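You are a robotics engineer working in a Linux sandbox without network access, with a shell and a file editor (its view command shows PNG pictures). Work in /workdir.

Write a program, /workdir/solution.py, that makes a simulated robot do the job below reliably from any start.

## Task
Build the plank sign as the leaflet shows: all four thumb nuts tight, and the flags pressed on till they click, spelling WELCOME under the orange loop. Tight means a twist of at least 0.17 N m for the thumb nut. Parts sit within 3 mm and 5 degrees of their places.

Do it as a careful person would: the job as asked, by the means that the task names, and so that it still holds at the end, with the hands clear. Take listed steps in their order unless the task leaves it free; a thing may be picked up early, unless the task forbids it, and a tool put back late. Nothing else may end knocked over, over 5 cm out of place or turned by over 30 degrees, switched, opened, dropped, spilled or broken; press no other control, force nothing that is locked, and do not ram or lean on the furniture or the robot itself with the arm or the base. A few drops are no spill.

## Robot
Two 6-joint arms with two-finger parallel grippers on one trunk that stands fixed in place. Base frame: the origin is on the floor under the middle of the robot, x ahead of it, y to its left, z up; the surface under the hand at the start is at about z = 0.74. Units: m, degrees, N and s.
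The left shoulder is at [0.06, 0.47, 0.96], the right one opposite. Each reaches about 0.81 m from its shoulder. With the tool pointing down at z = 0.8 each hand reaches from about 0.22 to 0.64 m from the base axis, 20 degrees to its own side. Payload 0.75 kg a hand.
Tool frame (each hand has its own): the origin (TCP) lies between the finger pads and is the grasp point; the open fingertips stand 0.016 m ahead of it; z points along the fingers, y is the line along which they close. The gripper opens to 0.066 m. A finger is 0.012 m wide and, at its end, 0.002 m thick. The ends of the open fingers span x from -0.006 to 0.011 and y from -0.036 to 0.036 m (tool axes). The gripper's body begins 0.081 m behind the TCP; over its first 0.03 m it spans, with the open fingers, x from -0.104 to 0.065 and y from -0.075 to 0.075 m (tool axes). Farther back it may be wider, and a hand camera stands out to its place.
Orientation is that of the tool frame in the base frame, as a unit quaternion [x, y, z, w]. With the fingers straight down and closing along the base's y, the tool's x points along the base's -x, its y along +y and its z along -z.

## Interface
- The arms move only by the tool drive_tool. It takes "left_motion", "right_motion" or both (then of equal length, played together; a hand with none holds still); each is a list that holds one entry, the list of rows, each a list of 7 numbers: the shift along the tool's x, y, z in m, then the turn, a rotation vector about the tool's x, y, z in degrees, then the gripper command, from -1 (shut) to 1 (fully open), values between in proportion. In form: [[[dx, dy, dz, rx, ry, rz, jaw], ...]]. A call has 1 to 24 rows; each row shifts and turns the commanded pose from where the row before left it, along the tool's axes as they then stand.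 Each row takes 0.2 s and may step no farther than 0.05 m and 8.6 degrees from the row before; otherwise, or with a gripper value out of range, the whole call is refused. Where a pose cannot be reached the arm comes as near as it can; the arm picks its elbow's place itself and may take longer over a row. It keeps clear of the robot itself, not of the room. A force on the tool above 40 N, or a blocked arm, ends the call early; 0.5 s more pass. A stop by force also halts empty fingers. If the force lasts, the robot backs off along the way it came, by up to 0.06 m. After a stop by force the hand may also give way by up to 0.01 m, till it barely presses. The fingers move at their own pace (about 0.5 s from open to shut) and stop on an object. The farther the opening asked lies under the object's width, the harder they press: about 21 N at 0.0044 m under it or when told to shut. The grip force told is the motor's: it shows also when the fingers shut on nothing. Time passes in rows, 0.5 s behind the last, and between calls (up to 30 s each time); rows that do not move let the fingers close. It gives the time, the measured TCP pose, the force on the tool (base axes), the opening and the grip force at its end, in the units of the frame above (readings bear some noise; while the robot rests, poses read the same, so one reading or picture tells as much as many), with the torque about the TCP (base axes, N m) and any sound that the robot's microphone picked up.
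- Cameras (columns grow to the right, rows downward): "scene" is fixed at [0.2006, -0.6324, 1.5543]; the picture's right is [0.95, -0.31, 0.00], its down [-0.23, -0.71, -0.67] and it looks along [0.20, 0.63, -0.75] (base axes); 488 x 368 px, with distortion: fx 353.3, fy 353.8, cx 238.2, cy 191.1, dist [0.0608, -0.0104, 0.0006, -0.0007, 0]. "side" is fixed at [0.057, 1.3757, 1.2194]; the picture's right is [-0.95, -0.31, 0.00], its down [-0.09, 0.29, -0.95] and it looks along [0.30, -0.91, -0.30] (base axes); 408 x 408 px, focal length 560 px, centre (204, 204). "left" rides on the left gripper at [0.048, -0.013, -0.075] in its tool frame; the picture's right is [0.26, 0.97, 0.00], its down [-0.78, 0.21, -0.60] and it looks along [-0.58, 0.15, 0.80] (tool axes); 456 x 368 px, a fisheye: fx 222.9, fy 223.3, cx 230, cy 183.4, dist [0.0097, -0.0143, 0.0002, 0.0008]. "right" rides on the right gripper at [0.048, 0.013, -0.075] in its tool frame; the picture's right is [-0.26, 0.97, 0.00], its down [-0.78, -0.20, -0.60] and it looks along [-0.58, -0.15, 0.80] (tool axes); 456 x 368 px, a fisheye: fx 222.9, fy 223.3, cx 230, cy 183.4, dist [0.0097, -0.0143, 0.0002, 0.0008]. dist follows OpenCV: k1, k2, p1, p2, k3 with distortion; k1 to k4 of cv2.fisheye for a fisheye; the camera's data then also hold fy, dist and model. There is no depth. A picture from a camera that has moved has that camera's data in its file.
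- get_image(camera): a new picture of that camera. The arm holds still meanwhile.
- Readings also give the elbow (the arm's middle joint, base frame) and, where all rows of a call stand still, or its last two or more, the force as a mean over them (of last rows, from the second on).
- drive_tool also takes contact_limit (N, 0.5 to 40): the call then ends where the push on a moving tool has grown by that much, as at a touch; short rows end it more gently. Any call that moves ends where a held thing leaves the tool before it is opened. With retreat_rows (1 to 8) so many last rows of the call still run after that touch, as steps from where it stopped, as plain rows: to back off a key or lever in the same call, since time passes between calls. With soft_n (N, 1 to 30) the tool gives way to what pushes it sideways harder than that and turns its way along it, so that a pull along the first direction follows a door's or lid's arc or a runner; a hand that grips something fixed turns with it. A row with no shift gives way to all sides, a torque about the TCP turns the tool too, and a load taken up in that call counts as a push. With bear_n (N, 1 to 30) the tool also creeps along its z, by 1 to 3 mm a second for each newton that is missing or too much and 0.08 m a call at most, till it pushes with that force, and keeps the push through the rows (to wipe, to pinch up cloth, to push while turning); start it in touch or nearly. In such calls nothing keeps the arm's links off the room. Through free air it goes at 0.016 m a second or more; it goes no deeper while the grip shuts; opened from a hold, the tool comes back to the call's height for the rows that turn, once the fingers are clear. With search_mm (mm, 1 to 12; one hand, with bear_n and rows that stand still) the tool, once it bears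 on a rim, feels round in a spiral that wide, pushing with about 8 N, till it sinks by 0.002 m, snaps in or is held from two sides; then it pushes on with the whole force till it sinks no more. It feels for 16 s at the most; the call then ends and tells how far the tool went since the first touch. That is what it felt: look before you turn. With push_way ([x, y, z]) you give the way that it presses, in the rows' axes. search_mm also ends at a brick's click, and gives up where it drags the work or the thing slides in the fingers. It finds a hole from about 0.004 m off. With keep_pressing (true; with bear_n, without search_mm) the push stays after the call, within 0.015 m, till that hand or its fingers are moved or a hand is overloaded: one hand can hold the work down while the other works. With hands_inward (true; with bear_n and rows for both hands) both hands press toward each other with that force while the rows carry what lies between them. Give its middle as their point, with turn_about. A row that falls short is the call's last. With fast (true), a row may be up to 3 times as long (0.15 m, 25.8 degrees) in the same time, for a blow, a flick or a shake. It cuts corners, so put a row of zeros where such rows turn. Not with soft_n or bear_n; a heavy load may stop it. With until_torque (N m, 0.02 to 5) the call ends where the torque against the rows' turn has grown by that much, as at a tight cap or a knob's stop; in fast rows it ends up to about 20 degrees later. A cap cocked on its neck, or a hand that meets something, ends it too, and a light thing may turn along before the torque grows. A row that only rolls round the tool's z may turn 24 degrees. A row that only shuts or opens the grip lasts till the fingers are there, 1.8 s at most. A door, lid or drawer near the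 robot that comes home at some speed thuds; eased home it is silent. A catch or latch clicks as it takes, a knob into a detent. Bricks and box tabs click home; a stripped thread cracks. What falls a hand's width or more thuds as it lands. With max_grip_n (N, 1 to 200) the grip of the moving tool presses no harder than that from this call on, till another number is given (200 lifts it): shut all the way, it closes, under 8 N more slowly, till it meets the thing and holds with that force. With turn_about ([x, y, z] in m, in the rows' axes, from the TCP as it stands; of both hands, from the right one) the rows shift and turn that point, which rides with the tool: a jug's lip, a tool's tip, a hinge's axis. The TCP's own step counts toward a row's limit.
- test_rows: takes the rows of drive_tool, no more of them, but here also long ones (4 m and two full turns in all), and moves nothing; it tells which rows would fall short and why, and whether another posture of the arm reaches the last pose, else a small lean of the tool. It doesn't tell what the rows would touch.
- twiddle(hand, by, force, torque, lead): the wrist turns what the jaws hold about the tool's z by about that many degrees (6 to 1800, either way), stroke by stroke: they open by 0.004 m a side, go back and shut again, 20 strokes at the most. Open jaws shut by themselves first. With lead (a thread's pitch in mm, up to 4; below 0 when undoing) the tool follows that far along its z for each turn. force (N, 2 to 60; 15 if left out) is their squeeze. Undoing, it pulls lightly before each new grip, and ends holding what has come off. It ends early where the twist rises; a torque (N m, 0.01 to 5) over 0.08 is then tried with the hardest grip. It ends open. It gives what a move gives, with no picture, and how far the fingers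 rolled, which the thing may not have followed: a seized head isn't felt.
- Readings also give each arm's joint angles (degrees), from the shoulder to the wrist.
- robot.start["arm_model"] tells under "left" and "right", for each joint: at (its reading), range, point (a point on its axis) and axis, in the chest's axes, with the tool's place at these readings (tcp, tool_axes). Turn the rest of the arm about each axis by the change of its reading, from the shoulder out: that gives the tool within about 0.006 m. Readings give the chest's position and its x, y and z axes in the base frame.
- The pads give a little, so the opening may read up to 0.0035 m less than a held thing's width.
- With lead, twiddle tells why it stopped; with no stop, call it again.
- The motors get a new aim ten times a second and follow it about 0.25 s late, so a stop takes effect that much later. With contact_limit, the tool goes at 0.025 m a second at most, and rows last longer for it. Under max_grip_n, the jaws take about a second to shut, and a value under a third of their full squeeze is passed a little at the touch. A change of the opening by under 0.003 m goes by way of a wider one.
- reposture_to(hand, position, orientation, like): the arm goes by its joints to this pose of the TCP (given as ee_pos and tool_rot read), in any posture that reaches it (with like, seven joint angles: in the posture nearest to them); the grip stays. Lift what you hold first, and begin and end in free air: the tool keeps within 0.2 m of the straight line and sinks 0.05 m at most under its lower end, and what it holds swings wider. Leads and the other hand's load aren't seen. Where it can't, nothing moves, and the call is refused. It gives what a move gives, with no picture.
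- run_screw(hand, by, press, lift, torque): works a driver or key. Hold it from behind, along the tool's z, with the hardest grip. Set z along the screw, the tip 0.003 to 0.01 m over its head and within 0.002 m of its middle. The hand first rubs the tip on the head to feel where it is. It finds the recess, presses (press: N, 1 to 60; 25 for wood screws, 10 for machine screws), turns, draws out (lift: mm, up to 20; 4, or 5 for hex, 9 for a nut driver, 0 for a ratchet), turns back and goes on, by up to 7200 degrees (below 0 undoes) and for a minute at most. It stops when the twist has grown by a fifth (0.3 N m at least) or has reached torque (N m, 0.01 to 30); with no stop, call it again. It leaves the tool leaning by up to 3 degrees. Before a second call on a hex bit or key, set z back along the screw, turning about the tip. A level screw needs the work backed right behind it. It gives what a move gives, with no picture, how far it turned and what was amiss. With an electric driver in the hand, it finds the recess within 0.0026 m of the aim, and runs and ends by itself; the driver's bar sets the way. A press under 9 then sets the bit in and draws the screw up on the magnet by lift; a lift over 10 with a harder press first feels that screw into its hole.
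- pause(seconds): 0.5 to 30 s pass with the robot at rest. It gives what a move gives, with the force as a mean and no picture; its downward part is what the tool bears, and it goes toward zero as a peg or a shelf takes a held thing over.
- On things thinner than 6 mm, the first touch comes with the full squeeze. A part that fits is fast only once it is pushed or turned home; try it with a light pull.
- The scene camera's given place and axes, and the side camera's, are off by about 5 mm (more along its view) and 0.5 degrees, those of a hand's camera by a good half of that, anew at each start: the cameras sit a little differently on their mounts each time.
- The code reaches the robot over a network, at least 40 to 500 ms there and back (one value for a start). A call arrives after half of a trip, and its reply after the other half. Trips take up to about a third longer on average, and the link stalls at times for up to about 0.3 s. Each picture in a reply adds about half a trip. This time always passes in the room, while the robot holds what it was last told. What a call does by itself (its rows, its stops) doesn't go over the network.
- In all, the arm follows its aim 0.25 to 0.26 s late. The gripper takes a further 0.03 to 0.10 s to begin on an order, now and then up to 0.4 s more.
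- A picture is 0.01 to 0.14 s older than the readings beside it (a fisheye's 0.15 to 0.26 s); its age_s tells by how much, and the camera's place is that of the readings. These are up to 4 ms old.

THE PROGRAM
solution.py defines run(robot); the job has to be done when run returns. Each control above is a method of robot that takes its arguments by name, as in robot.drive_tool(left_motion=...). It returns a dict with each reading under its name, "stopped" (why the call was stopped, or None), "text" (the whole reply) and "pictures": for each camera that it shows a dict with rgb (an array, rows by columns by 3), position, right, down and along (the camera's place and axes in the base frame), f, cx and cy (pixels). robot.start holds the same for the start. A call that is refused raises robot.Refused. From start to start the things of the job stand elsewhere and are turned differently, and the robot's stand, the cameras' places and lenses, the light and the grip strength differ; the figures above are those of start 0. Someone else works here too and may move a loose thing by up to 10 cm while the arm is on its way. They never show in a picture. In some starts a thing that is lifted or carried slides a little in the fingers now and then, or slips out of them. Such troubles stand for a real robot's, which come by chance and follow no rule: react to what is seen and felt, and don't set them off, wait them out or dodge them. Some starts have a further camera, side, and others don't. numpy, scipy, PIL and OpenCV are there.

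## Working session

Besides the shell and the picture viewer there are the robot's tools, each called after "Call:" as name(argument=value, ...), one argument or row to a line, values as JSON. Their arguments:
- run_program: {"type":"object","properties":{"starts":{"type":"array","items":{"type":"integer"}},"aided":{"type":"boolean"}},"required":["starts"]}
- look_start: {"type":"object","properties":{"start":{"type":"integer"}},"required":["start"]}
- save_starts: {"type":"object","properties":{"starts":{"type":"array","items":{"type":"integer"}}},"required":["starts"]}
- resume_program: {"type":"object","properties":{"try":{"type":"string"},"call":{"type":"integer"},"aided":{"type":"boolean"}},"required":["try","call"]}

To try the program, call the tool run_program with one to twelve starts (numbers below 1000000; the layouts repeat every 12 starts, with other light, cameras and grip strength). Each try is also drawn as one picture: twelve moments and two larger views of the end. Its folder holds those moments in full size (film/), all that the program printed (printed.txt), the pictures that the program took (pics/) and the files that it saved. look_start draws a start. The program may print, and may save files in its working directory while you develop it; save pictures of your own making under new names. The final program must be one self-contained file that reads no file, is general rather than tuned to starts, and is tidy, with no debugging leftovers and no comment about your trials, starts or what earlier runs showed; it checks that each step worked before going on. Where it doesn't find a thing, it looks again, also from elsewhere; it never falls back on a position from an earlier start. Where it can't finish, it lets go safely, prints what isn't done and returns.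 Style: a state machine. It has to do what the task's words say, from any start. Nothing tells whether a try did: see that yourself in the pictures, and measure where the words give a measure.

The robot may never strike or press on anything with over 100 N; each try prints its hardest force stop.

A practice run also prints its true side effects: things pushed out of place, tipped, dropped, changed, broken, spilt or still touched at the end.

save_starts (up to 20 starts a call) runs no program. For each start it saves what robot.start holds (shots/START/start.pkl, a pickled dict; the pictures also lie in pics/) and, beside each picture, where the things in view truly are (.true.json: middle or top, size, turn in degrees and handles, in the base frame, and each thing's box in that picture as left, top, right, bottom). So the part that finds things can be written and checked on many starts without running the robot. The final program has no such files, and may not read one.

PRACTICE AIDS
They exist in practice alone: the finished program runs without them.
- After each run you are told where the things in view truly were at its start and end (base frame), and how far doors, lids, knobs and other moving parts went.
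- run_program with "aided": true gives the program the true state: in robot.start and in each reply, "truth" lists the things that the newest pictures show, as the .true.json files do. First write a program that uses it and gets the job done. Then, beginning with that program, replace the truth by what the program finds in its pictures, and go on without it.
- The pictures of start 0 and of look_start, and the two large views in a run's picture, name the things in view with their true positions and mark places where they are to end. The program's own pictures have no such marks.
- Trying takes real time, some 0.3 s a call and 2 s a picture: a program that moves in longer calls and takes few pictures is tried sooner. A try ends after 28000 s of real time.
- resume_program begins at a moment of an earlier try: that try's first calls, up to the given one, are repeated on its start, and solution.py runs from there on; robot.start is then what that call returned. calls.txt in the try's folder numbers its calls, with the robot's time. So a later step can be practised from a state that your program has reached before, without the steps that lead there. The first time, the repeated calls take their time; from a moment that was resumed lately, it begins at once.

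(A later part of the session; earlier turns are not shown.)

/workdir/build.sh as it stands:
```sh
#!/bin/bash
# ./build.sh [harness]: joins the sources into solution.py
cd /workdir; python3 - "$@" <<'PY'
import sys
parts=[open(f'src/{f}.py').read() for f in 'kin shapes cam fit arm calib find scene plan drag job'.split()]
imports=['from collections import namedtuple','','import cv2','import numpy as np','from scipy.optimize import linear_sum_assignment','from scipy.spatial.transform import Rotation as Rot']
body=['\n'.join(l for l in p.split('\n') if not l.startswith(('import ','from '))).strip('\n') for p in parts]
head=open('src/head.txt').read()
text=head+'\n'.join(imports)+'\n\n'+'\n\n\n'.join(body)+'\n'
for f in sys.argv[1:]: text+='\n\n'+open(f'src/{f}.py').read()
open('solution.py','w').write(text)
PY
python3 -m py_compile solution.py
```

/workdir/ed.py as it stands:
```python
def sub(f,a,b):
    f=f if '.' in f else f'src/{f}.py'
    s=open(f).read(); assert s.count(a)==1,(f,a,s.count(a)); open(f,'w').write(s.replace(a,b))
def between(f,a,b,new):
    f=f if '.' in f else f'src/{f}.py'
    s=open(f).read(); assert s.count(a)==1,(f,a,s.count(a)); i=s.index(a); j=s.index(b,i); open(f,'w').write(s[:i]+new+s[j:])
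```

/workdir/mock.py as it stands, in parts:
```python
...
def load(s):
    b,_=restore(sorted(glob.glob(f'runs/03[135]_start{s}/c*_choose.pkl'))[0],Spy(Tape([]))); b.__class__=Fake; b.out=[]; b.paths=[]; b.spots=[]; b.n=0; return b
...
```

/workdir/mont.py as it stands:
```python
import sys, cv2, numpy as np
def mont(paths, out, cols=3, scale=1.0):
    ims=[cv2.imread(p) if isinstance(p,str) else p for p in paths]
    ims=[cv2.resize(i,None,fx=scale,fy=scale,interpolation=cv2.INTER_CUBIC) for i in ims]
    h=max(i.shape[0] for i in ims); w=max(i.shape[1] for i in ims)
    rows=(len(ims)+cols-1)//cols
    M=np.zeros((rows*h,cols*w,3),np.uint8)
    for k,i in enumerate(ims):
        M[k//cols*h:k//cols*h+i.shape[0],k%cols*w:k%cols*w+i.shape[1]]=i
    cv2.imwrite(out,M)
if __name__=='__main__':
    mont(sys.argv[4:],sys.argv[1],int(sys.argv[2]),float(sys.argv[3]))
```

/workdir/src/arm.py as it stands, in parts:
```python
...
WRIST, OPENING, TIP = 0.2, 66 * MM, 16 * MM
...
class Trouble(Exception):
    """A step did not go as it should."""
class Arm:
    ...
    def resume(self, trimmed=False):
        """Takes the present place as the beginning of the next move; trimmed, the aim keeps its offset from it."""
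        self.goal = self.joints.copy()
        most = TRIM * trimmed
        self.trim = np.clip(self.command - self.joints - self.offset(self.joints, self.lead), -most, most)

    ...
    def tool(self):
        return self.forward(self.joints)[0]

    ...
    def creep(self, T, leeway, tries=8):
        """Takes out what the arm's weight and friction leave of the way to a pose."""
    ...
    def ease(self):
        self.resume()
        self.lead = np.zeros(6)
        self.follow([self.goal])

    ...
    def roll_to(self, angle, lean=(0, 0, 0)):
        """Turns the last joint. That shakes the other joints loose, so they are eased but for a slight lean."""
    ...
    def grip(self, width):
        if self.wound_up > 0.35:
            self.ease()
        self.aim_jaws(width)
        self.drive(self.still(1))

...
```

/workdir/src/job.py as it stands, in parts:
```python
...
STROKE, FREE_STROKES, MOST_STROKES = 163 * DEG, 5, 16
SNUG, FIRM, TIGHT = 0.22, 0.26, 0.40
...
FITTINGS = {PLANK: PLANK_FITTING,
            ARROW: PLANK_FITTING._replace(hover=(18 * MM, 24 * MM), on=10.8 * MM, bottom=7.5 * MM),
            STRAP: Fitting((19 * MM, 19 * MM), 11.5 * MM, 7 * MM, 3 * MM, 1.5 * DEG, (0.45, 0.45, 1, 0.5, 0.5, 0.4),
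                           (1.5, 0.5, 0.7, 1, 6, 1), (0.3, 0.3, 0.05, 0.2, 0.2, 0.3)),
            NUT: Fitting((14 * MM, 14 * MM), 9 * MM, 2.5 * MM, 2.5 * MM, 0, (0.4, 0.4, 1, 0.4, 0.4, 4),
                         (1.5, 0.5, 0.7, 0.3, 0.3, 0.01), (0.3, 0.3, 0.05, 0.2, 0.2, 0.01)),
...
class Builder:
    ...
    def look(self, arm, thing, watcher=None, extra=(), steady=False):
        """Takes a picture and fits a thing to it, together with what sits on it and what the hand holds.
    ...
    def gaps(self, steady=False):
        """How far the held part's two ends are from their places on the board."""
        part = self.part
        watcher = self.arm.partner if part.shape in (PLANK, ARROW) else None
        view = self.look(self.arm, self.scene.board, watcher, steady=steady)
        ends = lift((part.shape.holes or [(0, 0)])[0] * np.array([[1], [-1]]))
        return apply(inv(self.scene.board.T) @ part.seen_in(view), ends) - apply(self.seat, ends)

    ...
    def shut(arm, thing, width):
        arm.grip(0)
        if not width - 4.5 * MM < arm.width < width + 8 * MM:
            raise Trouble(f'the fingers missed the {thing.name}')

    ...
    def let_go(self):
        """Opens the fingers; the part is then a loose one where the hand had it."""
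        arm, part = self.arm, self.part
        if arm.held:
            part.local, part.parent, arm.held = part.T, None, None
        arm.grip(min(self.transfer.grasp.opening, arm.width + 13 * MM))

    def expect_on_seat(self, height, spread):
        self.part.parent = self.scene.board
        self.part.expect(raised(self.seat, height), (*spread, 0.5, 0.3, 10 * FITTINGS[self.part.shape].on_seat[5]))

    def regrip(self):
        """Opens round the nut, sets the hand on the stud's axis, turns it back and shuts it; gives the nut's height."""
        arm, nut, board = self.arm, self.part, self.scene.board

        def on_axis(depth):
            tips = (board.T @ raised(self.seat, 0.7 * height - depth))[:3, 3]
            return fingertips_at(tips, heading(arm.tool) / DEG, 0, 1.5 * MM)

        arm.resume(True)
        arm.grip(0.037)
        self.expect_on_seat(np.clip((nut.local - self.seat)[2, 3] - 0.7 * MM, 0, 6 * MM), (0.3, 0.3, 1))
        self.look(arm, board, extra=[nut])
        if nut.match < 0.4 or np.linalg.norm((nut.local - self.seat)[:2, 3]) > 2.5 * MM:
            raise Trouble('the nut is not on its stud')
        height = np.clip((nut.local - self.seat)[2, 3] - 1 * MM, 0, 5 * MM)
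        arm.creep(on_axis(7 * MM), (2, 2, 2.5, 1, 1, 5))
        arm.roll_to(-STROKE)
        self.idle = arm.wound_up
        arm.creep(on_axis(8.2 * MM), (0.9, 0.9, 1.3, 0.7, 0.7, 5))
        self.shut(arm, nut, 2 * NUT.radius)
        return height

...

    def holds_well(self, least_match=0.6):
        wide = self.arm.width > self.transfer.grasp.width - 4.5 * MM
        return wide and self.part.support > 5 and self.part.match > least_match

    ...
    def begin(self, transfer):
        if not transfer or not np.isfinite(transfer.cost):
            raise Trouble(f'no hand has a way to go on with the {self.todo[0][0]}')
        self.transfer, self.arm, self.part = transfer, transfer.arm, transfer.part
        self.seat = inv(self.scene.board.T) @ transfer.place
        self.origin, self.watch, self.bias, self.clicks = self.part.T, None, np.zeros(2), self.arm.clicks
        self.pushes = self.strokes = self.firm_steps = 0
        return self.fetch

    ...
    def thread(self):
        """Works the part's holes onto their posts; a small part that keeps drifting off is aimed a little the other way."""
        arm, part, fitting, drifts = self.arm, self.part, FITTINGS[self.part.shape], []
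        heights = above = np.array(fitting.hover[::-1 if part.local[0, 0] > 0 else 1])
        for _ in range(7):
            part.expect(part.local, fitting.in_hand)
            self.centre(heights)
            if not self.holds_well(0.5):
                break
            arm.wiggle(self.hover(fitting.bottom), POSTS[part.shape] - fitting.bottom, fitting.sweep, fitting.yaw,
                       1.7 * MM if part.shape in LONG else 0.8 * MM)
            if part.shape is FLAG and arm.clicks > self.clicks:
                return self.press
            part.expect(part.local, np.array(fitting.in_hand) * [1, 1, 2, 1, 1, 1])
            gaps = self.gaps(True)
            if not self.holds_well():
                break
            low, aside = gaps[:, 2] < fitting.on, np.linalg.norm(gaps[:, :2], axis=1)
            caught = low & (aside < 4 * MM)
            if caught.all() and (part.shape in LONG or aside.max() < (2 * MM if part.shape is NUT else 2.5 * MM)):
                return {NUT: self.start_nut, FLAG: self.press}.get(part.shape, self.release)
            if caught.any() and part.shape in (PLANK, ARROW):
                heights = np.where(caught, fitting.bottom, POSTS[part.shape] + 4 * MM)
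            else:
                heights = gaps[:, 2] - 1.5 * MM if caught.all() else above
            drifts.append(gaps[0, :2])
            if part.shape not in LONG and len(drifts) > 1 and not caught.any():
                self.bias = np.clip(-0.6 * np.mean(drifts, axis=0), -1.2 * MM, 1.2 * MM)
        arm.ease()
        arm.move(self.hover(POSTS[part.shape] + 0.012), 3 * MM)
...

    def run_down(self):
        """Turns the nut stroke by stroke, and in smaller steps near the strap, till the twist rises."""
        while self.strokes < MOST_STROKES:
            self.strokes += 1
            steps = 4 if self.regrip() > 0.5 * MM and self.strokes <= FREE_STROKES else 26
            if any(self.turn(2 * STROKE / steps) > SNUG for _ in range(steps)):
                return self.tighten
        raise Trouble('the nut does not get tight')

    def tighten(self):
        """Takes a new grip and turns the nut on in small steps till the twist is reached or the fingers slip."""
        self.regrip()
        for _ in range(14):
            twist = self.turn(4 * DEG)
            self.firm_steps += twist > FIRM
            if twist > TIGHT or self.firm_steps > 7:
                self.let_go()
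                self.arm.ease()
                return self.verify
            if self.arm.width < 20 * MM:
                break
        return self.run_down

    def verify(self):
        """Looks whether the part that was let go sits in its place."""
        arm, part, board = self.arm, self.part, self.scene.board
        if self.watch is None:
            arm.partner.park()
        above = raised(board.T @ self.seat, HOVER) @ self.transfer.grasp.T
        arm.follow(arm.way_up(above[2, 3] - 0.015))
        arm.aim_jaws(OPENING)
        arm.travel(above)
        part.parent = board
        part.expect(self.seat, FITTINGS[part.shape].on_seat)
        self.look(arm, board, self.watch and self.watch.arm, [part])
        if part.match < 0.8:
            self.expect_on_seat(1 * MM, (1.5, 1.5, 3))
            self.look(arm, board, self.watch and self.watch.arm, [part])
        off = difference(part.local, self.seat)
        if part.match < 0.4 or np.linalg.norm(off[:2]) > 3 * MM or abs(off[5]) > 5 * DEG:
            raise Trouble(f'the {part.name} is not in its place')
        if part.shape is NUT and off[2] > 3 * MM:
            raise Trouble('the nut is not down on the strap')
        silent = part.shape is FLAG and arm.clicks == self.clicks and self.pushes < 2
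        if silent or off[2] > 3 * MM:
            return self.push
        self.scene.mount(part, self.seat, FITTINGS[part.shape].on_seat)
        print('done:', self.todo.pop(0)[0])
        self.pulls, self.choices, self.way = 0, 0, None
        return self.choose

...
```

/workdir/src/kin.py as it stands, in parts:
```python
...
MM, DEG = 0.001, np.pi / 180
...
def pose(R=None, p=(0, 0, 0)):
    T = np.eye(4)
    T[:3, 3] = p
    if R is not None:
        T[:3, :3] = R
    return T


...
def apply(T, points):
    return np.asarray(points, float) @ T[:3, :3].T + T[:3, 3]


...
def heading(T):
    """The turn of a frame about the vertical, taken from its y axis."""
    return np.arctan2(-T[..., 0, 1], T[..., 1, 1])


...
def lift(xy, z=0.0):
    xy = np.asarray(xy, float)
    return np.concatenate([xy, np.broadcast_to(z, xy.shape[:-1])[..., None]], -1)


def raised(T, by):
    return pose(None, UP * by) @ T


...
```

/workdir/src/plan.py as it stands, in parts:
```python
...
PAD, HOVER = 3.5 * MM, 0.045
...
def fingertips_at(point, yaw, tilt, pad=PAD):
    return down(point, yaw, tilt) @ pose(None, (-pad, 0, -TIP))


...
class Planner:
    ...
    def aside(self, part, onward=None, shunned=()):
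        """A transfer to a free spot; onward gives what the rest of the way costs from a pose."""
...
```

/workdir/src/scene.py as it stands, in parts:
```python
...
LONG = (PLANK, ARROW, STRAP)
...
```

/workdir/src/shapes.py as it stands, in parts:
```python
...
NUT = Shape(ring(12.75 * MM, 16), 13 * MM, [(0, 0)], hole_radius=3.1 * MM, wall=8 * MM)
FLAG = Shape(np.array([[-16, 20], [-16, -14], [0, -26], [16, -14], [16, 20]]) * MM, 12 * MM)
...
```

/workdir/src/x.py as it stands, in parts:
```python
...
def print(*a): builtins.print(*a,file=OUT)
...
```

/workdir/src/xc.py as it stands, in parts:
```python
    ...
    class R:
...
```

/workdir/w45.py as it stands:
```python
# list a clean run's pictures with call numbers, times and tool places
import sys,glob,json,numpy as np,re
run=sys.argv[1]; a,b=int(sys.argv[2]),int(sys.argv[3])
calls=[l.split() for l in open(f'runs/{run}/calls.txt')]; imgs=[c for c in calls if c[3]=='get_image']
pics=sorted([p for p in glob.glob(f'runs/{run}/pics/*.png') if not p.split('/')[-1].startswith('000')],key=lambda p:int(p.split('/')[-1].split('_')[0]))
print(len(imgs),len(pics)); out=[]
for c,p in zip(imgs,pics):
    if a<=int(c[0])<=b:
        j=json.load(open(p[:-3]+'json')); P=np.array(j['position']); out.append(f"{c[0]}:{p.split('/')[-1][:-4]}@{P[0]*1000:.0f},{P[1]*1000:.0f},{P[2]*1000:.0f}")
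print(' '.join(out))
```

```bash
cd /workdir; cat > w46.py <<'EOF'
import glob,pickle,numpy as np,re
from scipy.spatial.transform import Rotation as R
for f in sorted(glob.glob('runs/03[57]_*/l*_tighten.pkl')):
    L=pickle.load(open(f,'rb'))
    side=[k for k in L[0]['args'] if k.endswith('_motion')][0][:-7]
    rows=[l for l in L if l['kind']=='drive_tool' and side+'_motion' in l['args'] and l['args'][side+'_motion'][0][-1][6]==-1]
    if len(rows)<3: continue
    rs=[l['reply'] for l in rows]
    Rm=R.from_quat(rs[0][side+'_tool_rot']).as_matrix()
    P=np.array([r[side+'_ee_pos'] for r in rs]); d=(P-P[1])@Rm*1e3
    tq=[r[side+'_wrist_torque'][2] for r in rs]
    print(f[5:22],side[0],len(rs),'walk x %.1f y %.1f'%(d[-1,0],d[-1,1]),'max tq %.2f'%max(tq),'wmin %.1f'%(min(r[side+'_width'] for r in rs)*1e3),'g',rs[1][side+'_gripper_force'])
EOF
python3 w46.py | awk '{print}' | head -110
```

```text
035_start44/l0559 l 6 walk x 0.2 y -0.2 max tq 0.37 wmin 22.5 g 33.5
035_start44/l0767 l 10 walk x 1.7 y -0.2 max tq 0.31 wmin 22.1 g 32.7
035_start44/l0939 r 11 walk x 0.8 y 1.6 max tq 0.30 wmin 21.8 g 32.2
035_start44/l1130 r 4 walk x 0.1 y -0.1 max tq 0.32 wmin 22.1 g 32.8
035_start45/l0608 l 8 walk x 0.7 y -0.2 max tq 0.31 wmin 22.2 g 31.8
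035_start45/l0793 l 5 walk x 0.5 y 0.0 max tq 0.36 wmin 22.0 g 31.6
035_start45/l1003 r 13 walk x 1.3 y 2.9 max tq 0.36 wmin 21.7 g 32.2
035_start45/l1199 r 9 walk x 1.4 y 2.0 max tq 0.36 wmin 22.0 g 31.9
035_start46/l0629 l 14 walk x 2.3 y 3.1 max tq 0.37 wmin 21.7 g 33.2
035_start46/l0851 l 4 walk x 0.2 y 0.3 max tq 0.40 wmin 22.0 g 33.3
035_start46/l1064 r 9 walk x 0.7 y -0.6 max tq 0.33 wmin 22.0 g 32.7
035_start46/l1285 r 10 walk x 0.1 y -0.0 max tq 0.43 wmin 22.0 g 32.6
035_start48/l0469 l 15 walk x -0.0 y 0.2 max tq 0.09 wmin 23.8 g 32.9
035_start48/l0543 l 12 walk x 4.5 y 4.2 max tq 0.35 wmin 19.9 g 33.2
035_start48/l0570 l 9 walk x 4.4 y -0.3 max tq 0.28 wmin 22.1 g 33.0
035_start48/l0755 l 5 walk x 0.0 y 0.1 max tq 0.39 wmin 22.6 g 32.8
035_start48/l0940 r 4 walk x 0.0 y -0.3 max tq 0.45 wmin 23.6 g 33.3
035_start48/l1111 r 15 walk x -3.5 y -3.4 max tq 0.41 wmin 22.2 g 33.1
035_start49/l0503 l 12 walk x 1.9 y 1.3 max tq 0.33 wmin 22.1 g 25.4
035_start49/l0725 l 9 walk x 7.5 y 7.3 max tq 0.39 wmin 16.5 g 25.1
035_start49/l0754 l 6 walk x 1.8 y 0.5 max tq 0.35 wmin 22.1 g 24.9
035_start49/l0942 r 13 walk x 2.7 y 0.9 max tq 0.41 wmin 22.1 g 25.3
035_start49/l1133 r 16 walk x 1.9 y 0.1 max tq 0.42 wmin 22.4 g 25.4
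035_start50/l0712 r 6 walk x 0.3 y 0.1 max tq 0.30 wmin 22.0 g 32.5
035_start50/l0994 r 15 walk x -0.9 y 2.6 max tq 0.04 wmin 22.2 g 31.9
035_start50/l1074 r 11 walk x 2.6 y 2.3 max tq 0.47 wmin 21.6 g 32.0
035_start50/l1264 l 5 walk x 0.2 y -0.2 max tq 0.37 wmin 22.7 g 32.5
035_start50/l1433 l 15 walk x 1.9 y -2.1 max tq 0.15 wmin 22.2 g 32.2
035_start50/l1510 l 15 walk x 3.7 y 2.5 max tq 0.37 wmin 22.2 g 32.3
035_start50/l1543 l 8 walk x 2.1 y -0.6 max tq 0.40 wmin 22.0 g 32.3
035_start51/l0455 l 11 walk x 2.9 y 2.0 max tq 0.32 wmin 22.4 g 22.0
035_start51/l0716 l 12 walk x 4.1 y 5.1 max tq 0.30 wmin 21.3 g 21.9
035_start51/l0901 r 16 walk x -0.6 y 6.4 max tq 0.35 wmin 22.0 g 22.5
035_start51/l1165 r 15 walk x 3.3 y 3.3 max tq 0.36 wmin 22.4 g 21.7
035_start51/l1201 r 12 walk x 4.0 y -1.6 max tq 0.31 wmin 22.4 g 21.9
035_start52/l0446 l 15 walk x 3.3 y 5.2 max tq 0.28 wmin 21.1 g 22.6
035_start52/l0476 l 9 walk x 1.4 y 0.5 max tq 0.26 wmin 22.2 g 22.9
035_start52/l0666 l 14 walk x 4.7 y 5.6 max tq 0.26 wmin 19.8 g 22.9
035_start52/l0698 l 15 walk x 5.4 y 0.2 max tq 0.33 wmin 22.2 g 22.7
035_start52/l0889 r 7 walk x 0.6 y -0.1 max tq 0.35 wmin 22.2 g 23.5
035_start52/l1094 r 15 walk x 2.2 y 3.7 max tq 0.38 wmin 21.8 g 23.1
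035_start53/l0424 r 15 walk x -1.2 y 5.2 max tq 0.34 wmin 22.1 g 32.8
035_start53/l0616 r 15 walk x 3.0 y 2.9 max tq 0.37 wmin 22.1 g 33.0
035_start53/l0651 r 6 walk x 1.1 y -0.4 max tq 0.43 wmin 22.1 g 33.2
035_start53/l0862 l 9 walk x 2.0 y 0.5 max tq 0.31 wmin 22.1 g 32.7
035_start53/l1636 l 15 walk x -0.1 y 0.3 max tq 0.15 wmin 23.8 g 32.8
035_start53/l1981 l 15 walk x 1.7 y 0.6 max tq 0.13 wmin 22.1 g 33.0
035_start53/l2047 l 15 walk x 0.2 y -0.6 max tq 0.06 wmin 23.8 g 32.7
035_start54/l0496 l 15 walk x 5.4 y 5.3 max tq 0.32 wmin 20.7 g 22.1
035_start54/l0525 l 4 walk x 1.4 y 0.4 max tq 0.22 wmin 22.9 g 21.7
035_start54/l0713 l 10 walk x 3.1 y 1.9 max tq 0.33 wmin 22.2 g 21.6
037_start56/l0657 l 6 walk x 0.1 y -0.2 max tq 0.42 wmin 22.4 g 31.8
037_start56/l0856 l 13 walk x 3.4 y 2.7 max tq 0.41 wmin 22.1 g 31.9
037_start56/l1065 r 11 walk x 0.6 y 1.3 max tq 0.30 wmin 22.1 g 31.8
037_start56/l1354 r 7 walk x 0.4 y 0.3 max tq 0.38 wmin 22.6 g 31.5
037_start57/l0464 l 11 walk x 3.2 y 2.1 max tq 0.30 wmin 22.3 g 24.6
037_start57/l0642 l 15 walk x 3.7 y 6.9 max tq 0.38 wmin 20.0 g 25.0
037_start57/l0670 l 9 walk x 0.6 y -0.4 max tq 0.41 wmin 22.3 g 24.5
037_start57/l0856 r 11 walk x 2.9 y 2.1 max tq 0.34 wmin 22.3 g 25.0
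037_start57/l1053 r 15 walk x 0.7 y 2.1 max tq 0.31 wmin 22.3 g 25.2
037_start57/l1092 r 7 walk x 0.5 y -0.2 max tq 0.37 wmin 22.3 g 24.9
037_start58/l0561 l 13 walk x 4.0 y 4.1 max tq 0.38 wmin 21.7 g 33.1
037_start58/l0761 l 9 walk x 1.9 y 1.1 max tq 0.38 wmin 22.2 g 32.7
037_start58/l1003 r 11 walk x 1.3 y -0.3 max tq 0.39 wmin 22.1 g 32.8
037_start58/l1182 r 10 walk x -0.8 y -1.5 max tq 0.36 wmin 22.2 g 32.7
037_start59/l0481 r 13 walk x 3.5 y 2.5 max tq 0.38 wmin 22.0 g 32.1
037_start59/l0654 r 8 walk x 0.9 y 0.3 max tq 0.43 wmin 22.0 g 31.8
037_start59/l0850 l 5 walk x 0.1 y -0.1 max tq 0.38 wmin 22.6 g 32.2
037_start59/l1253 l 9 walk x 1.0 y -0.1 max tq 0.33 wmin 22.3 g 31.6
037_start60/l0477 l 15 walk x 0.8 y -2.1 max tq 0.05 wmin 22.3 g 26.7
037_start60/l0541 l 15 walk x 4.4 y 2.1 max tq 0.31 wmin 22.3 g 26.6
037_start60/l0568 l 6 walk x 0.9 y -0.4 max tq 0.38 wmin 22.3 g 27.3
037_start60/l0781 l 4 walk x 0.1 y -0.0 max tq 0.37 wmin 22.7 g 26.8
037_start60/l0989 r 7 walk x 0.7 y 0.6 max tq 0.41 wmin 22.7 g 27.0
037_start60/l1202 r 7 walk x -0.5 y 0.8 max tq 0.43 wmin 22.7 g 26.5
037_start62/l0528 r 9 walk x 1.1 y -0.4 max tq 0.34 wmin 22.3 g 27.8
037_start62/l0715 r 11 walk x 0.9 y -1.3 max tq 0.47 wmin 22.3 g 27.7
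037_start62/l0916 l 8 walk x 0.2 y -0.1 max tq 0.35 wmin 22.6 g 27.8
037_start62/l1090 l 14 walk x 4.0 y 4.8 max tq 0.38 wmin 21.7 g 28.3
037_start63/l0534 l 16 walk x 4.6 y 3.7 max tq 0.43 wmin 22.1 g 32.8
037_start63/l0755 l 9 walk x 1.1 y 2.8 max tq 0.46 wmin 22.1 g 33.0
037_start63/l0977 r 9 walk x 0.2 y 0.3 max tq 0.37 wmin 22.1 g 33.0
037_start63/l1160 r 7 walk x 1.0 y 1.0 max tq 0.37 wmin 21.6 g 32.5
037_start64/l0477 l 5 walk x 0.9 y 0.1 max tq 0.26 wmin 22.3 g 22.7
037_start64/l0679 l 12 walk x 3.5 y 2.7 max tq 0.35 wmin 22.0 g 23.2
037_start64/l0898 r 13 walk x 2.4 y -0.5 max tq 0.36 wmin 22.3 g 23.2
037_start64/l1115 r 16 walk x -1.4 y 2.4 max tq 0.36 wmin 22.3 g 22.3
037_start64/l1151 r 3 walk x -0.1 y 0.0 max tq 0.45 wmin 22.7 g 22.8
037_start65/l0531 r 12 walk x 0.8 y -0.2 max tq 0.38 wmin 22.0 g 32.9
037_start65/l0756 r 7 walk x 0.5 y -0.2 max tq 0.34 wmin 22.0 g 33.3
037_start65/l0952 l 9 walk x 0.8 y 1.0 max tq 0.37 wmin 22.0 g 33.0
037_start65/l1140 l 6 walk x 1.5 y 0.7 max tq 0.38 wmin 22.0 g 33.2
037_start66/l0564 l 4 walk x 0.3 y -0.2 max tq 0.33 wmin 22.2 g 30.2
037_start66/l0758 l 9 walk x 0.8 y 0.1 max tq 0.37 wmin 22.1 g 29.6
037_start66/l0962 r 6 walk x -0.5 y -0.5 max tq 0.44 wmin 22.8 g 29.8
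037_start66/l1170 r 7 walk x 1.0 y 1.1 max tq 0.38 wmin 23.2 g 30.0
037_start67/l1054 l 8 walk x 0.5 y -0.9 max tq 0.39 wmin 23.6 g 32.7
037_start67/l1264 r 6 walk x 1.2 y 1.0 max tq 0.46 wmin 23.0 g 33.1
037_start67/l1485 r 6 walk x 0.3 y 0.7 max tq 0.43 wmin 22.1 g 32.8
```

```bash
cd /workdir; sed -n 1,75p src/plan.py; python3 - <<'EOF'
from ed import *
between('xc',"    start=a.tool","        except Trouble","""    a.grip(0.037); a.creep(a.tool@pose(None,(-2.5*MM,0,0)),(0.5,0.5,1,0.7,0.7,5)); a.grip(0)
    spot=lambda:apply(a.tool,np.array([4*MM,0,12*MM])); start=spot(); print('at',a.tool[:3,3]/MM,a.tool[:3,0])
    for k in range(16):
        try: a.roll_to(a.rolled+4*DEG,lift(np.clip(2*(start-spot())[:2],-4*MM,4*MM),-2*MM))
""")
EOF
./build.sh xc
```

```text
from collections import namedtuple

PAD, HOVER = 3.5 * MM, 0.045
TILTS = (0, 8, -8, 16, -16, 24, -24, 31, -31, 37, 43, 48)
FINGER_POINTS = np.vstack([FINGER_HULLS[0][:4] + share * (FINGER_HULLS[0][[4, 6, 5, 7]] - FINGER_HULLS[0][:4])
                           for share in (-0.015, 0.12, 0.3, 0.6, 1)])
BODY_POINTS = np.array([(x, y, z) for x, z in ((-125, -105), (-104, -81), (65, -81)) for y in (-75, -37, 0, 37, 75)]
                       + [(60, y, -66) for y in (-28, 0, 28)]) * MM
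RELAY_COST = 4.0

Grasp = namedtuple('Grasp', 'T width opening depth')
Transfer = namedtuple('Transfer', 'cost arm part grasp place purpose')
MOUNT, RELAY, TURN_OVER = range(3)


def hand_points(width, opening):
    finger = np.vstack([FINGER_POINTS + [0, opening / 2, 0], FINGER_POINTS[:4] + [0, width / 2, 0]])
    return np.vstack([finger, finger * [1, -1, 1], BODY_POINTS])


def fingertips_at(point, yaw, tilt, pad=PAD):
    return down(point, yaw, tilt) @ pose(None, (-pad, 0, -TIP))


class Grasps:
    """The ways to take a shape from above, as poses of the tool in its frame, and what speaks against each."""

    def __init__(self, shape, yaws, depth, mounting_yaws, mounting_tilt, pad=PAD):
        self.all, taking, mounting = [], [], []
        for yaw in yaws:
            square = 45 * round(yaw / 45)
            closing = flat(0, 0, 0, square)[:2, 1]
            extent, span = shape.outline @ closing, np.ptp(shape.outline @ flat(0, 0, 0, yaw)[:2, 1])
            middle = closing * (extent.max() + extent.min()) / 2
            for room, deep, cost in ((16 * MM, depth, 0), (9 * MM, depth, 1.5), (12 * MM, min(depth, 4 * MM), 6)):
                for tilt in TILTS:
                    T = fingertips_at(lift(middle, 5 * MM * abs(np.sin(tilt * DEG)) - deep), yaw, tilt,
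                                      PAD if tilt else pad)
                    self.all.append(Grasp(T, np.ptp(extent), min(span + room, OPENING), deep))
                    taking.append(cost + (tilt / 20) ** 2 + 15 * (yaw != square))
                    fit = yaw in mounting_yaws and abs(tilt) <= mounting_tilt and deep == depth
                    mounting.append((tilt / 10) ** 2 if fit else np.inf)
        self.taking, self.mounting = np.array(taking), np.array(mounting)
        self.T = np.array([grasp.T for grasp in self.all])
        self.points = np.array([apply(grasp.T, hand_points(grasp.width, grasp.opening)) for grasp in self.all])


AROUND = range(0, 360, 45)
GRASPS = {PLANK: Grasps(PLANK, (0, 180), 5 * MM, (0, 180), 16), ARROW: Grasps(ARROW, (0, 180), 5 * MM, (0, 180), 16),
          STRAP: Grasps(STRAP, (0, 180), 4.3 * MM, (0, 180), 16), NUT: Grasps(NUT, AROUND, 9 * MM, AROUND, 0, 0.5 * MM),
          FLAG: Grasps(FLAG, (0, 90, 180, 270, 68, 112, 248, 292), 8 * MM, (0, 180), 16)}
ALIKE_TURNS = {PLANK: (0, 180), ARROW: (0,), STRAP: (0, 180), NUT: AROUND, FLAG: (0,)}
DROPS = {PLANK: 7.5 * MM, ARROW: 7.5 * MM, STRAP: 3 * MM, NUT: 6 * MM, FLAG: 0}


class Planner:
    """Chooses the hand and the grasp for a part, and where to lay it down on the way if no one grasp will do."""

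    def __init__(self, scene, arms):
        self.scene, self.arms, self.failures = scene, arms, []

    def effort(self, arm, part, T, wanted, farthest=REACH + 2 * MM):
        """The cost of each wanted grasp on a part at this pose: infinite where it is out of reach or has no room.

        A pose of the hand at which a step has failed before costs more.
        """
        grasps = GRASPS[part.shape]
        tools = T @ grasps.T
        cost = np.maximum(arm.strain(tools, farthest), arm.strain(raised(tools, HOVER), farthest))
        cost[~np.isfinite(wanted)] = np.inf
        usable = np.isfinite(cost)
        for failed in (T for other, T in self.failures if other is arm):
            apart = np.abs(tools - failed)
            cost += 4 * ((apart[:, :2, 3].max(1) < 0.02) & (apart[:, :3, :3].max((1, 2)) < 0.1))
        if usable.any():
```

Call:
resume_program(
  try="038_start75",
  call=1234,
  aided=true,
)

```text
start 75: the program ran to its end; ended at 2835 s after 23 calls; force stops 0; side effects: we low is still touched; we nut is still touched; picture: runs/042_start75/film.png
truly, at the start (base frame, m): sign backing board middle [0.495, 0.099, 0.758], turned -93.0 degrees; purple plank middle [0.438, 0.389, 0.76], turned -3.0 degrees; black plank middle [0.455, 0.589, 0.748], turned 0.0 degrees; green plank middle [0.435, 0.321, 0.76], turned -3.0 degrees; end strap middle [0.368, 0.522, 0.758], turned -93.0 degrees; end strap middle [0.528, 0.515, 0.758], turned -93.0 degrees; thumb nut middle [0.539, -0.344, 0.746], turned 10.0 degrees; thumb nut middle [0.37, -0.033, 0.746], turned -125.0 degrees; thumb nut middle [0.493, -0.25, 0.75], turned -90.0 degrees; thumb nut middle [0.355, 0.124, 0.746], turned -136.0 degrees; orange letter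 flag middle [0.264, -0.167, 0.746], turned 161.0 degrees; cream letter flag middle [0.312, -0.428, 0.746], turned -24.0 degrees; purple letter flag middle [0.635, -0.262, 0.746], turned 85.0 degrees; green letter flag middle [0.416, -0.402, 0.746], turned -129.0 degrees; yellow letter flag middle [0.377, -0.299, 0.75], turned 30.0 degrees; pink letter flag middle [0.339, 0.039, 0.746], turned 122.0 degrees
truly, at the end (base frame, m): sign backing board middle [0.379, 0.103, 0.758], turned -90.0 degrees; purple plank middle [0.401, 0.102, 0.758], turned 90.0 degrees; black plank middle [0.358, 0.094, 0.762], turned -90.0 degrees; green plank middle [0.318, 0.103, 0.758], turned 90.0 degrees; end strap middle [0.359, -0.041, 0.764], turned 90.0 degrees; end strap middle [0.358, 0.245, 0.764], turned -90.0 degrees; thumb nut middle [0.539, -0.344, 0.746], turned 10.0 degrees; thumb nut middle [0.316, 0.245, 0.773], turned -132.0 degrees; thumb nut middle [0.435, 0.24, 0.746], turned -64.0 degrees; thumb nut middle [0.4, 0.246, 0.773], turned -135.0 degrees; orange letter flag middle [0.264, -0.167, 0.746], turned 161.0 degrees; purple letter flag middle [0.641, -0.263, 0.746], turned 89.0 degrees; green letter flag middle [0.416, -0.402, 0.746], turned -129.0 degrees; yellow letter flag middle [0.383, -0.3, 0.75], turned 30.0 degrees; pink letter flag middle [0.349, -0.145, 0.75], turned 131.0 degrees; cream letter flag middle [0.512, -0.152, 0.75], turned -148.0 degrees
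w 0.0238 grip 28.2 joints [ 32.8  27.8 105.9   1.4  46.7 163.2] tq 0.01 F [-3.8  4.4  3.7] [-0.2 -0.4 11.8]
at [398.5 248.3 790.8] [ 0.7 -0.8 -0. ]
0 lag 0.07 tq 0.09 w23.6 g27.9 [398.7 248.4 790.8] [-3.1  2.4  0.6] [-0.2 -0.4 11.8]
1 lag -0.01 tq -0.03 w23.0 g27.8 [398.9 248.6 790.8] [-4.2  2.7 -0.1] [-0.2 -0.4 11.8]
2 lag 0.00 tq -0.05 w22.4 g27.7 [399.  248.6 790.9] [-5.6  2.9  0.7] [-0.2 -0.4 11.8]
3 lag 0.22 tq 0.1 w22.2 g28.2 [399.3 248.5 790.9] [-5.7  2.4  0.2] [-0.2 -0.4 11.8]
4 lag 0.35 tq 0.31 w22.4 g27.4 [399.4 248.6 790.9] [-1.7 -0.8  0.4] [-0.2 -0.4 11.8]
[('sign back', [0.379, 0.103, 0.758], -90.0), ('thumb nut', [0.316, 0.245, 0.773], -132.0), ('thumb nut', [0.435, 0.24, 0.746], -64.0), ('thumb nut', [0.4, 0.246, 0.773], -132.0)]
5 lag 0.39 tq 0.43 w22.6 g27.7 [399.8 248.3 790.8] [ 2.  -1.9  3. ] [-0.2 -0.4 11.8]
6 lag 0.28 tq 0.3 w23.2 g27.8 [400.  247.8 790.6] [ 1.9 -2.6  3.5] [-0.2 -0.4 11.8]
7 lag 0.36 tq 0.32 w23.4 g28.2 [400.1 247.9 790.6] [-2.2 -0.3  0.7] [-0.2 -0.4 11.8]
8 lag 0.33 tq 0.34 w23.8 g28.4 [400.3 247.5 790.4] [ 1.1 -3.3  2.6] [-0.2 -0.4 11.8]
9 lag 0.23 tq 0.26 w23.9 g27.7 [400.7 247.2 790.5] [ 1.7 -3.1  3.7] [-0.2 -0.4 11.8]
[('sign back', [0.379, 0.103, 0.758], -90.0), ('thumb nut', [0.316, 0.245, 0.773], -132.0), ('thumb nut', [0.435, 0.24, 0.746], -64.0), ('thumb nut', [0.4, 0.246, 0.773], -135.0)]
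10 lag 0.23 tq 0.16 w23.9 g28.5 [400.7 247.3 790.5] [-1.  -1.8  1.2] [-0.2 -0.4 11.8]
11 lag 0.13 tq 0.13 w23.8 g27.6 [400.9 247.3 790.3] [ 3.5 -3.7  2.4] [-0.2 -0.4 11.8]
12 lag 0.04 tq 0.02 w23.8 g27.5 [400.9 247.  790. ] [ 4.2 -4.1  1.6] [-0.2 -0.4 11.8]
13 lag -0.05 tq -0.04 w23.2 g28.1 [400.7 246.2 790.2] [ 1.8 -3.3  2.7] [-0.2 -0.4 11.8]
14 lag -0.07 tq -0.1 w22.4 g27.7 [400.6 245.7 790.2] [ 1.3 -1.8  0.9] [-0.2 -0.4 11.8]
[('sign back', [0.379, 0.103, 0.758], -90.0), ('thumb nut', [0.316, 0.245, 0.773], -132.0), ('thumb nut', [0.435, 0.24, 0.746], -64.0), ('thumb nut', [0.4, 0.246, 0.773], -135.0)]
15 lag 0.14 tq 0.14 w22.2 g27.8 [400.6 245.8 790.2] [-3.6 -0.2  0.7] [-0.2 -0.4 11.8]
```

```bash
cd /workdir; python3 - <<'EOF'
from ed import *
between('job','    def regrip(self):','    def holds_well','''    def regrip(self, pad):
        """Opens round the nut, turns the hand back and shuts it with the stud's axis at this x; gives the nut's height."""
        arm, nut, board = self.arm, self.part, self.scene.board

        def on_axis(depth):
            tips = (board.T @ raised(self.seat, 0.7 * height - depth))[:3, 3]
            return fingertips_at(tips, heading(arm.tool) / DEG, 0, pad)

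        arm.resume(True)
        arm.grip(0.037)
        self.expect_on_seat(np.clip((nut.local - self.seat)[2, 3] - 0.7 * MM, 0, 6 * MM), (0.3, 0.3, 1))
        self.look(arm, board, extra=[nut])
        if nut.match < 0.4 or np.linalg.norm((nut.local - self.seat)[:2, 3]) > 2.5 * MM:
            raise Trouble('the nut is not on its stud')
        height = np.clip((nut.local - self.seat)[2, 3] - 1 * MM, 0, 5 * MM)
        arm.creep(on_axis(7 * MM), (2, 2, 2.5, 1, 1, 5))
        arm.roll_to(-STROKE)
        self.idle = arm.wound_up
        arm.creep(on_axis(8.2 * MM), (0.9, 0.9, 1.3, 0.7, 0.7, 5))
        self.shut(arm, nut, 2 * NUT.radius)
        return height

    def turn(self, angle, aside):
        """Turns the nut on with the hand leaning down and aside; gives the twist by the wrist's lag and by its reading."""
        arm = self.arm
        arm.roll_to(min(arm.rolled + angle, STROKE), lift(aside[:2], -2 * MM))
        return 0.7 * (arm.wound_up - self.idle) + 0.3 * arm.twist

''')
between('job','    def run_down(self):','    def verify','''    def run_down(self):
        """Turns the nut stroke by stroke, and in smaller steps near the strap, till the twist rises.

        The board tends to wander, so the hand leans back to where the stud stood at first.
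        """
        while self.strokes < MOST_STROKES:
            self.strokes += 1
            steps = 4 if self.regrip(1.5 * MM) > 0.5 * MM and self.strokes <= FREE_STROKES else 26
            back = np.clip((self.origin - self.scene.board.T @ self.seat)[:3, 3] / 2, -2 * MM, 2 * MM)
            if any(self.turn(2 * STROKE / steps, back) > SNUG for _ in range(steps)):
                return self.tighten
        raise Trouble('the nut does not get tight')

    def tighten(self):
        """Takes the nut in the middle of the pads, keeps it there, and turns it in small steps till the twist is reached."""
        arm, middle = self.arm, np.array([PAD, 0, TIP])
        self.regrip(PAD)
        axis = apply(arm.tool, middle)
        for _ in range(14):
            twist = self.turn(4 * DEG, np.clip(2 * (axis - apply(arm.tool, middle)), -4 * MM, 4 * MM))
            self.firm_steps += twist > FIRM
            if twist > TIGHT or self.firm_steps > 7:
                self.firm_steps = 0
                self.let_go()
                arm.ease()
                return self.verify
            if arm.width < 20 * MM:
                break
        return self.run_down

''')
sub('job',"self.pushes = self.strokes = self.firm_steps = 0\n        return self.fetch","self.pushes = self.strokes = 0\n        return self.fetch")
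sub('job','''        """Works the part's holes onto their posts; a small part that keeps drifting off is aimed a little the other way."""
        arm, part, fitting, drifts = self.arm, self.part, FITTINGS[self.part.shape], []
''','''        """Works the part's holes onto their posts; a small part that keeps drifting off is aimed a little the other way.

        A nut that sits high may rest on the stud's tip, so it counts as on only if a further try leaves it centred too.
        """
        arm, part, fitting, drifts, seemed_on = self.arm, self.part, FITTINGS[self.part.shape], [], False
''')
sub('job','''            if caught.all() and (part.shape in LONG or aside.max() < (2 * MM if part.shape is NUT else 2.5 * MM)):
                return {NUT: self.start_nut, FLAG: self.press}.get(part.shape, self.release)
''','''            seems_on = caught.all() and aside.max() < {NUT: 2 * MM, FLAG: 2.5 * MM}.get(part.shape, np.inf)
            if seems_on and (seemed_on or part.shape is not NUT or gaps[0, 2] < fitting.on - 2 * MM):
                return {NUT: self.start_nut, FLAG: self.press}.get(part.shape, self.release)
            seemed_on = seems_on
''')
EOF
./build.sh; python3 w45.py 038_start75 600 900 | head -70
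```

```text
587 587
602:655_left@374,198,878 611:665_left@373,198,872 613:667_left@373,198,872 624:678_left@284,64,1006 626:680_left@337,99,977 628:682_left@408,194,1005 630:684_left@387,181,1008 632:686_left@423,360,987 634:688_left@422,600,985 636:690_left@396,601,1007 638:692_left@287,597,1007 640:694_left@412,421,1005 642:696_left@287,330,1007 645:700_right@280,-38,1003 647:702_right@314,-53,975 649:704_right@396,-143,1002 651:706_right@384,-156,1009 653:708_right@410,-158,974 655:710_right@409,-377,975 657:712_right@406,-395,1003 659:714_right@283,-396,1004 661:716_right@390,-317,1003 663:718_right@283,-215,1005 666:721_left@380,244,916 671:727_left@285,40,1007 673:729_left@338,76,975 675:731_left@408,168,1006 677:733_left@386,158,1008 679:735_left@422,337,986 681:737_left@422,576,986 683:739_left@396,576,1006 685:741_left@288,574,1004 687:743_left@411,398,1006 689:745_left@287,306,1007 692:748_right@279,-59,1004 694:750_right@312,-76,976 696:752_right@393,-167,1001 698:754_right@384,-179,1008 700:756_right@410,-181,974 702:758_right@411,-399,977 704:760_right@406,-419,1002 706:762_right@284,-417,1006 708:764_right@389,-340,1004 710:766_right@283,-238,1006 715:772_left@307,32,1009 717:774_left@360,71,977 719:776_left@432,163,1005 721:778_left@409,151,1008 723:780_left@447,330,987 725:782_left@444,570,988 727:784_left@418,571,1008 729:786_left@309,567,1004 731:788_left@433,390,1006 733:790_left@309,300,1008 736:793_right@302,-67,1004 738:795_right@335,-82,976 740:797_right@417,-174,1001 742:799_right@407,-187,1007 744:801_right@432,-189,974 746:803_right@431,-407,975 748:805_right@429,-426,1001 750:807_right@305,-426,1006 752:809_right@412,-348,1003 754:811_right@306,-246,1006 757:815_left@368,253,906 762:820_left@321,50,1008 764:822_left@373,88,977 766:824_left@445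,182,1005 768:826_left@423,170,1008 770:828_left@460,348,986 772:830_left@458,588,986 774:832_left@433,589,1007 776:834_left@323,588,1005 778:836_left@448,410,1004 780:838_left@324,318,1006 783:841_right@317,-46,1007 785:843_right@350,-64,976 787:845_right@430,-154,1000 789:847_right@420,-168,1008 791:849_right@446,-169,975 793:851_right@446,-388,976 795:853_right@442,-406,1001 797:855_right@321,-407,1005 799:857_right@425,-328,1004 801:859_right@319,-227,1005 804:863_left@423,180,907 809:868_left@309,70,1007 811:870_left@360,106,977 813:872_left@430,200,1006 815:874_left@409,189,1008 817:876_left@446,368,986 819:878_left@444,606,988 821:880_left@419,607,1007 823:882_left@307,605,1004 825:884_left@434,430,1004 827:886_left@308,337,1007 830:889_right@302,-28,1003 832:891_right@337,-44,977 834:893_right@418,-136,1001 836:895_right@406,-149,1008 838:897_right@433,-152,975 840:899_right@433,-368,976 842:901_right@428,-387,1002 844:903_right@305,-387,1004 846:905_right@411,-310,1004 848:907_right@306,-208,1005 852:912_left@460,243,905 858:918_left@285,64,1008 860:920_left@338,102,977 862:922_left@409,192,1004 864:924_left@387,181,1008 866:926_left@423,360,986 868:928_left@422,601,986 870:930_left@395,600,1007 872:932_left@288,599,1007 874:934_left@411,424,1004 876:936_left@287,330,1007 879:939_right@280,-34,1007 881:941_right@314,-50,976 883:943_right@398,-141,1001 885:945_right@383,-156,1008 887:947_right@409,-158,974 889:949_right@409,-377,977 891:951_right@406,-395,1002 893:953_right@283,-396,1003 895:955_right@389,-316,1004 897:957_right@283,-214,1005 899:960_right@246,-173,880
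```

```bash
cd /workdir; P=runs/038_start75/pics; python3 mont.py /tmp/a.png 3 1.3 $P/667_left.png $P/682_left.png $P/684_left.png $P/721_left.png $P/815_left.png $P/863_left.png
```

```text
(no output)
```

View /tmp/a.png

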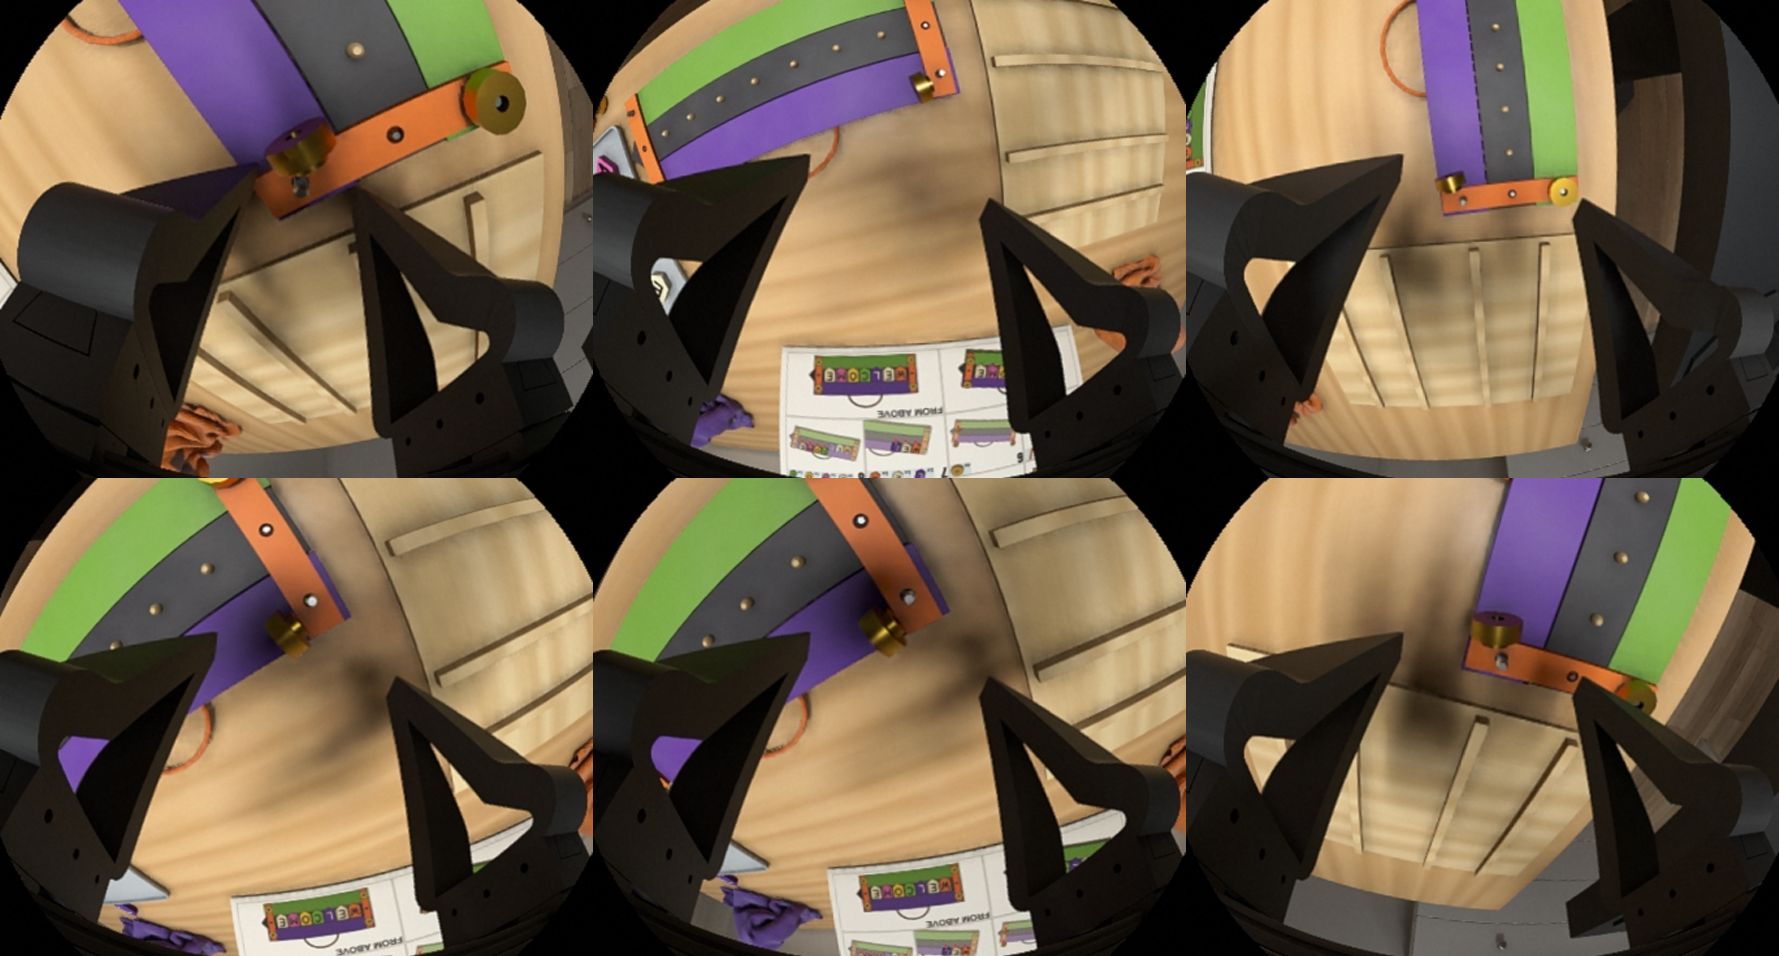

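```bash
cd /workdir; cat v/conf.json; ./build.sh x; df -h /workdir | tail -1; free -m | head -2
```

```text
{"setbacks":7,"wall":4500}
/dev/vda        252G   28G   54G  35% /
               total        used        free      shared  buff/cache   available
Mem:            3984         418        3062          13         799        3566
```

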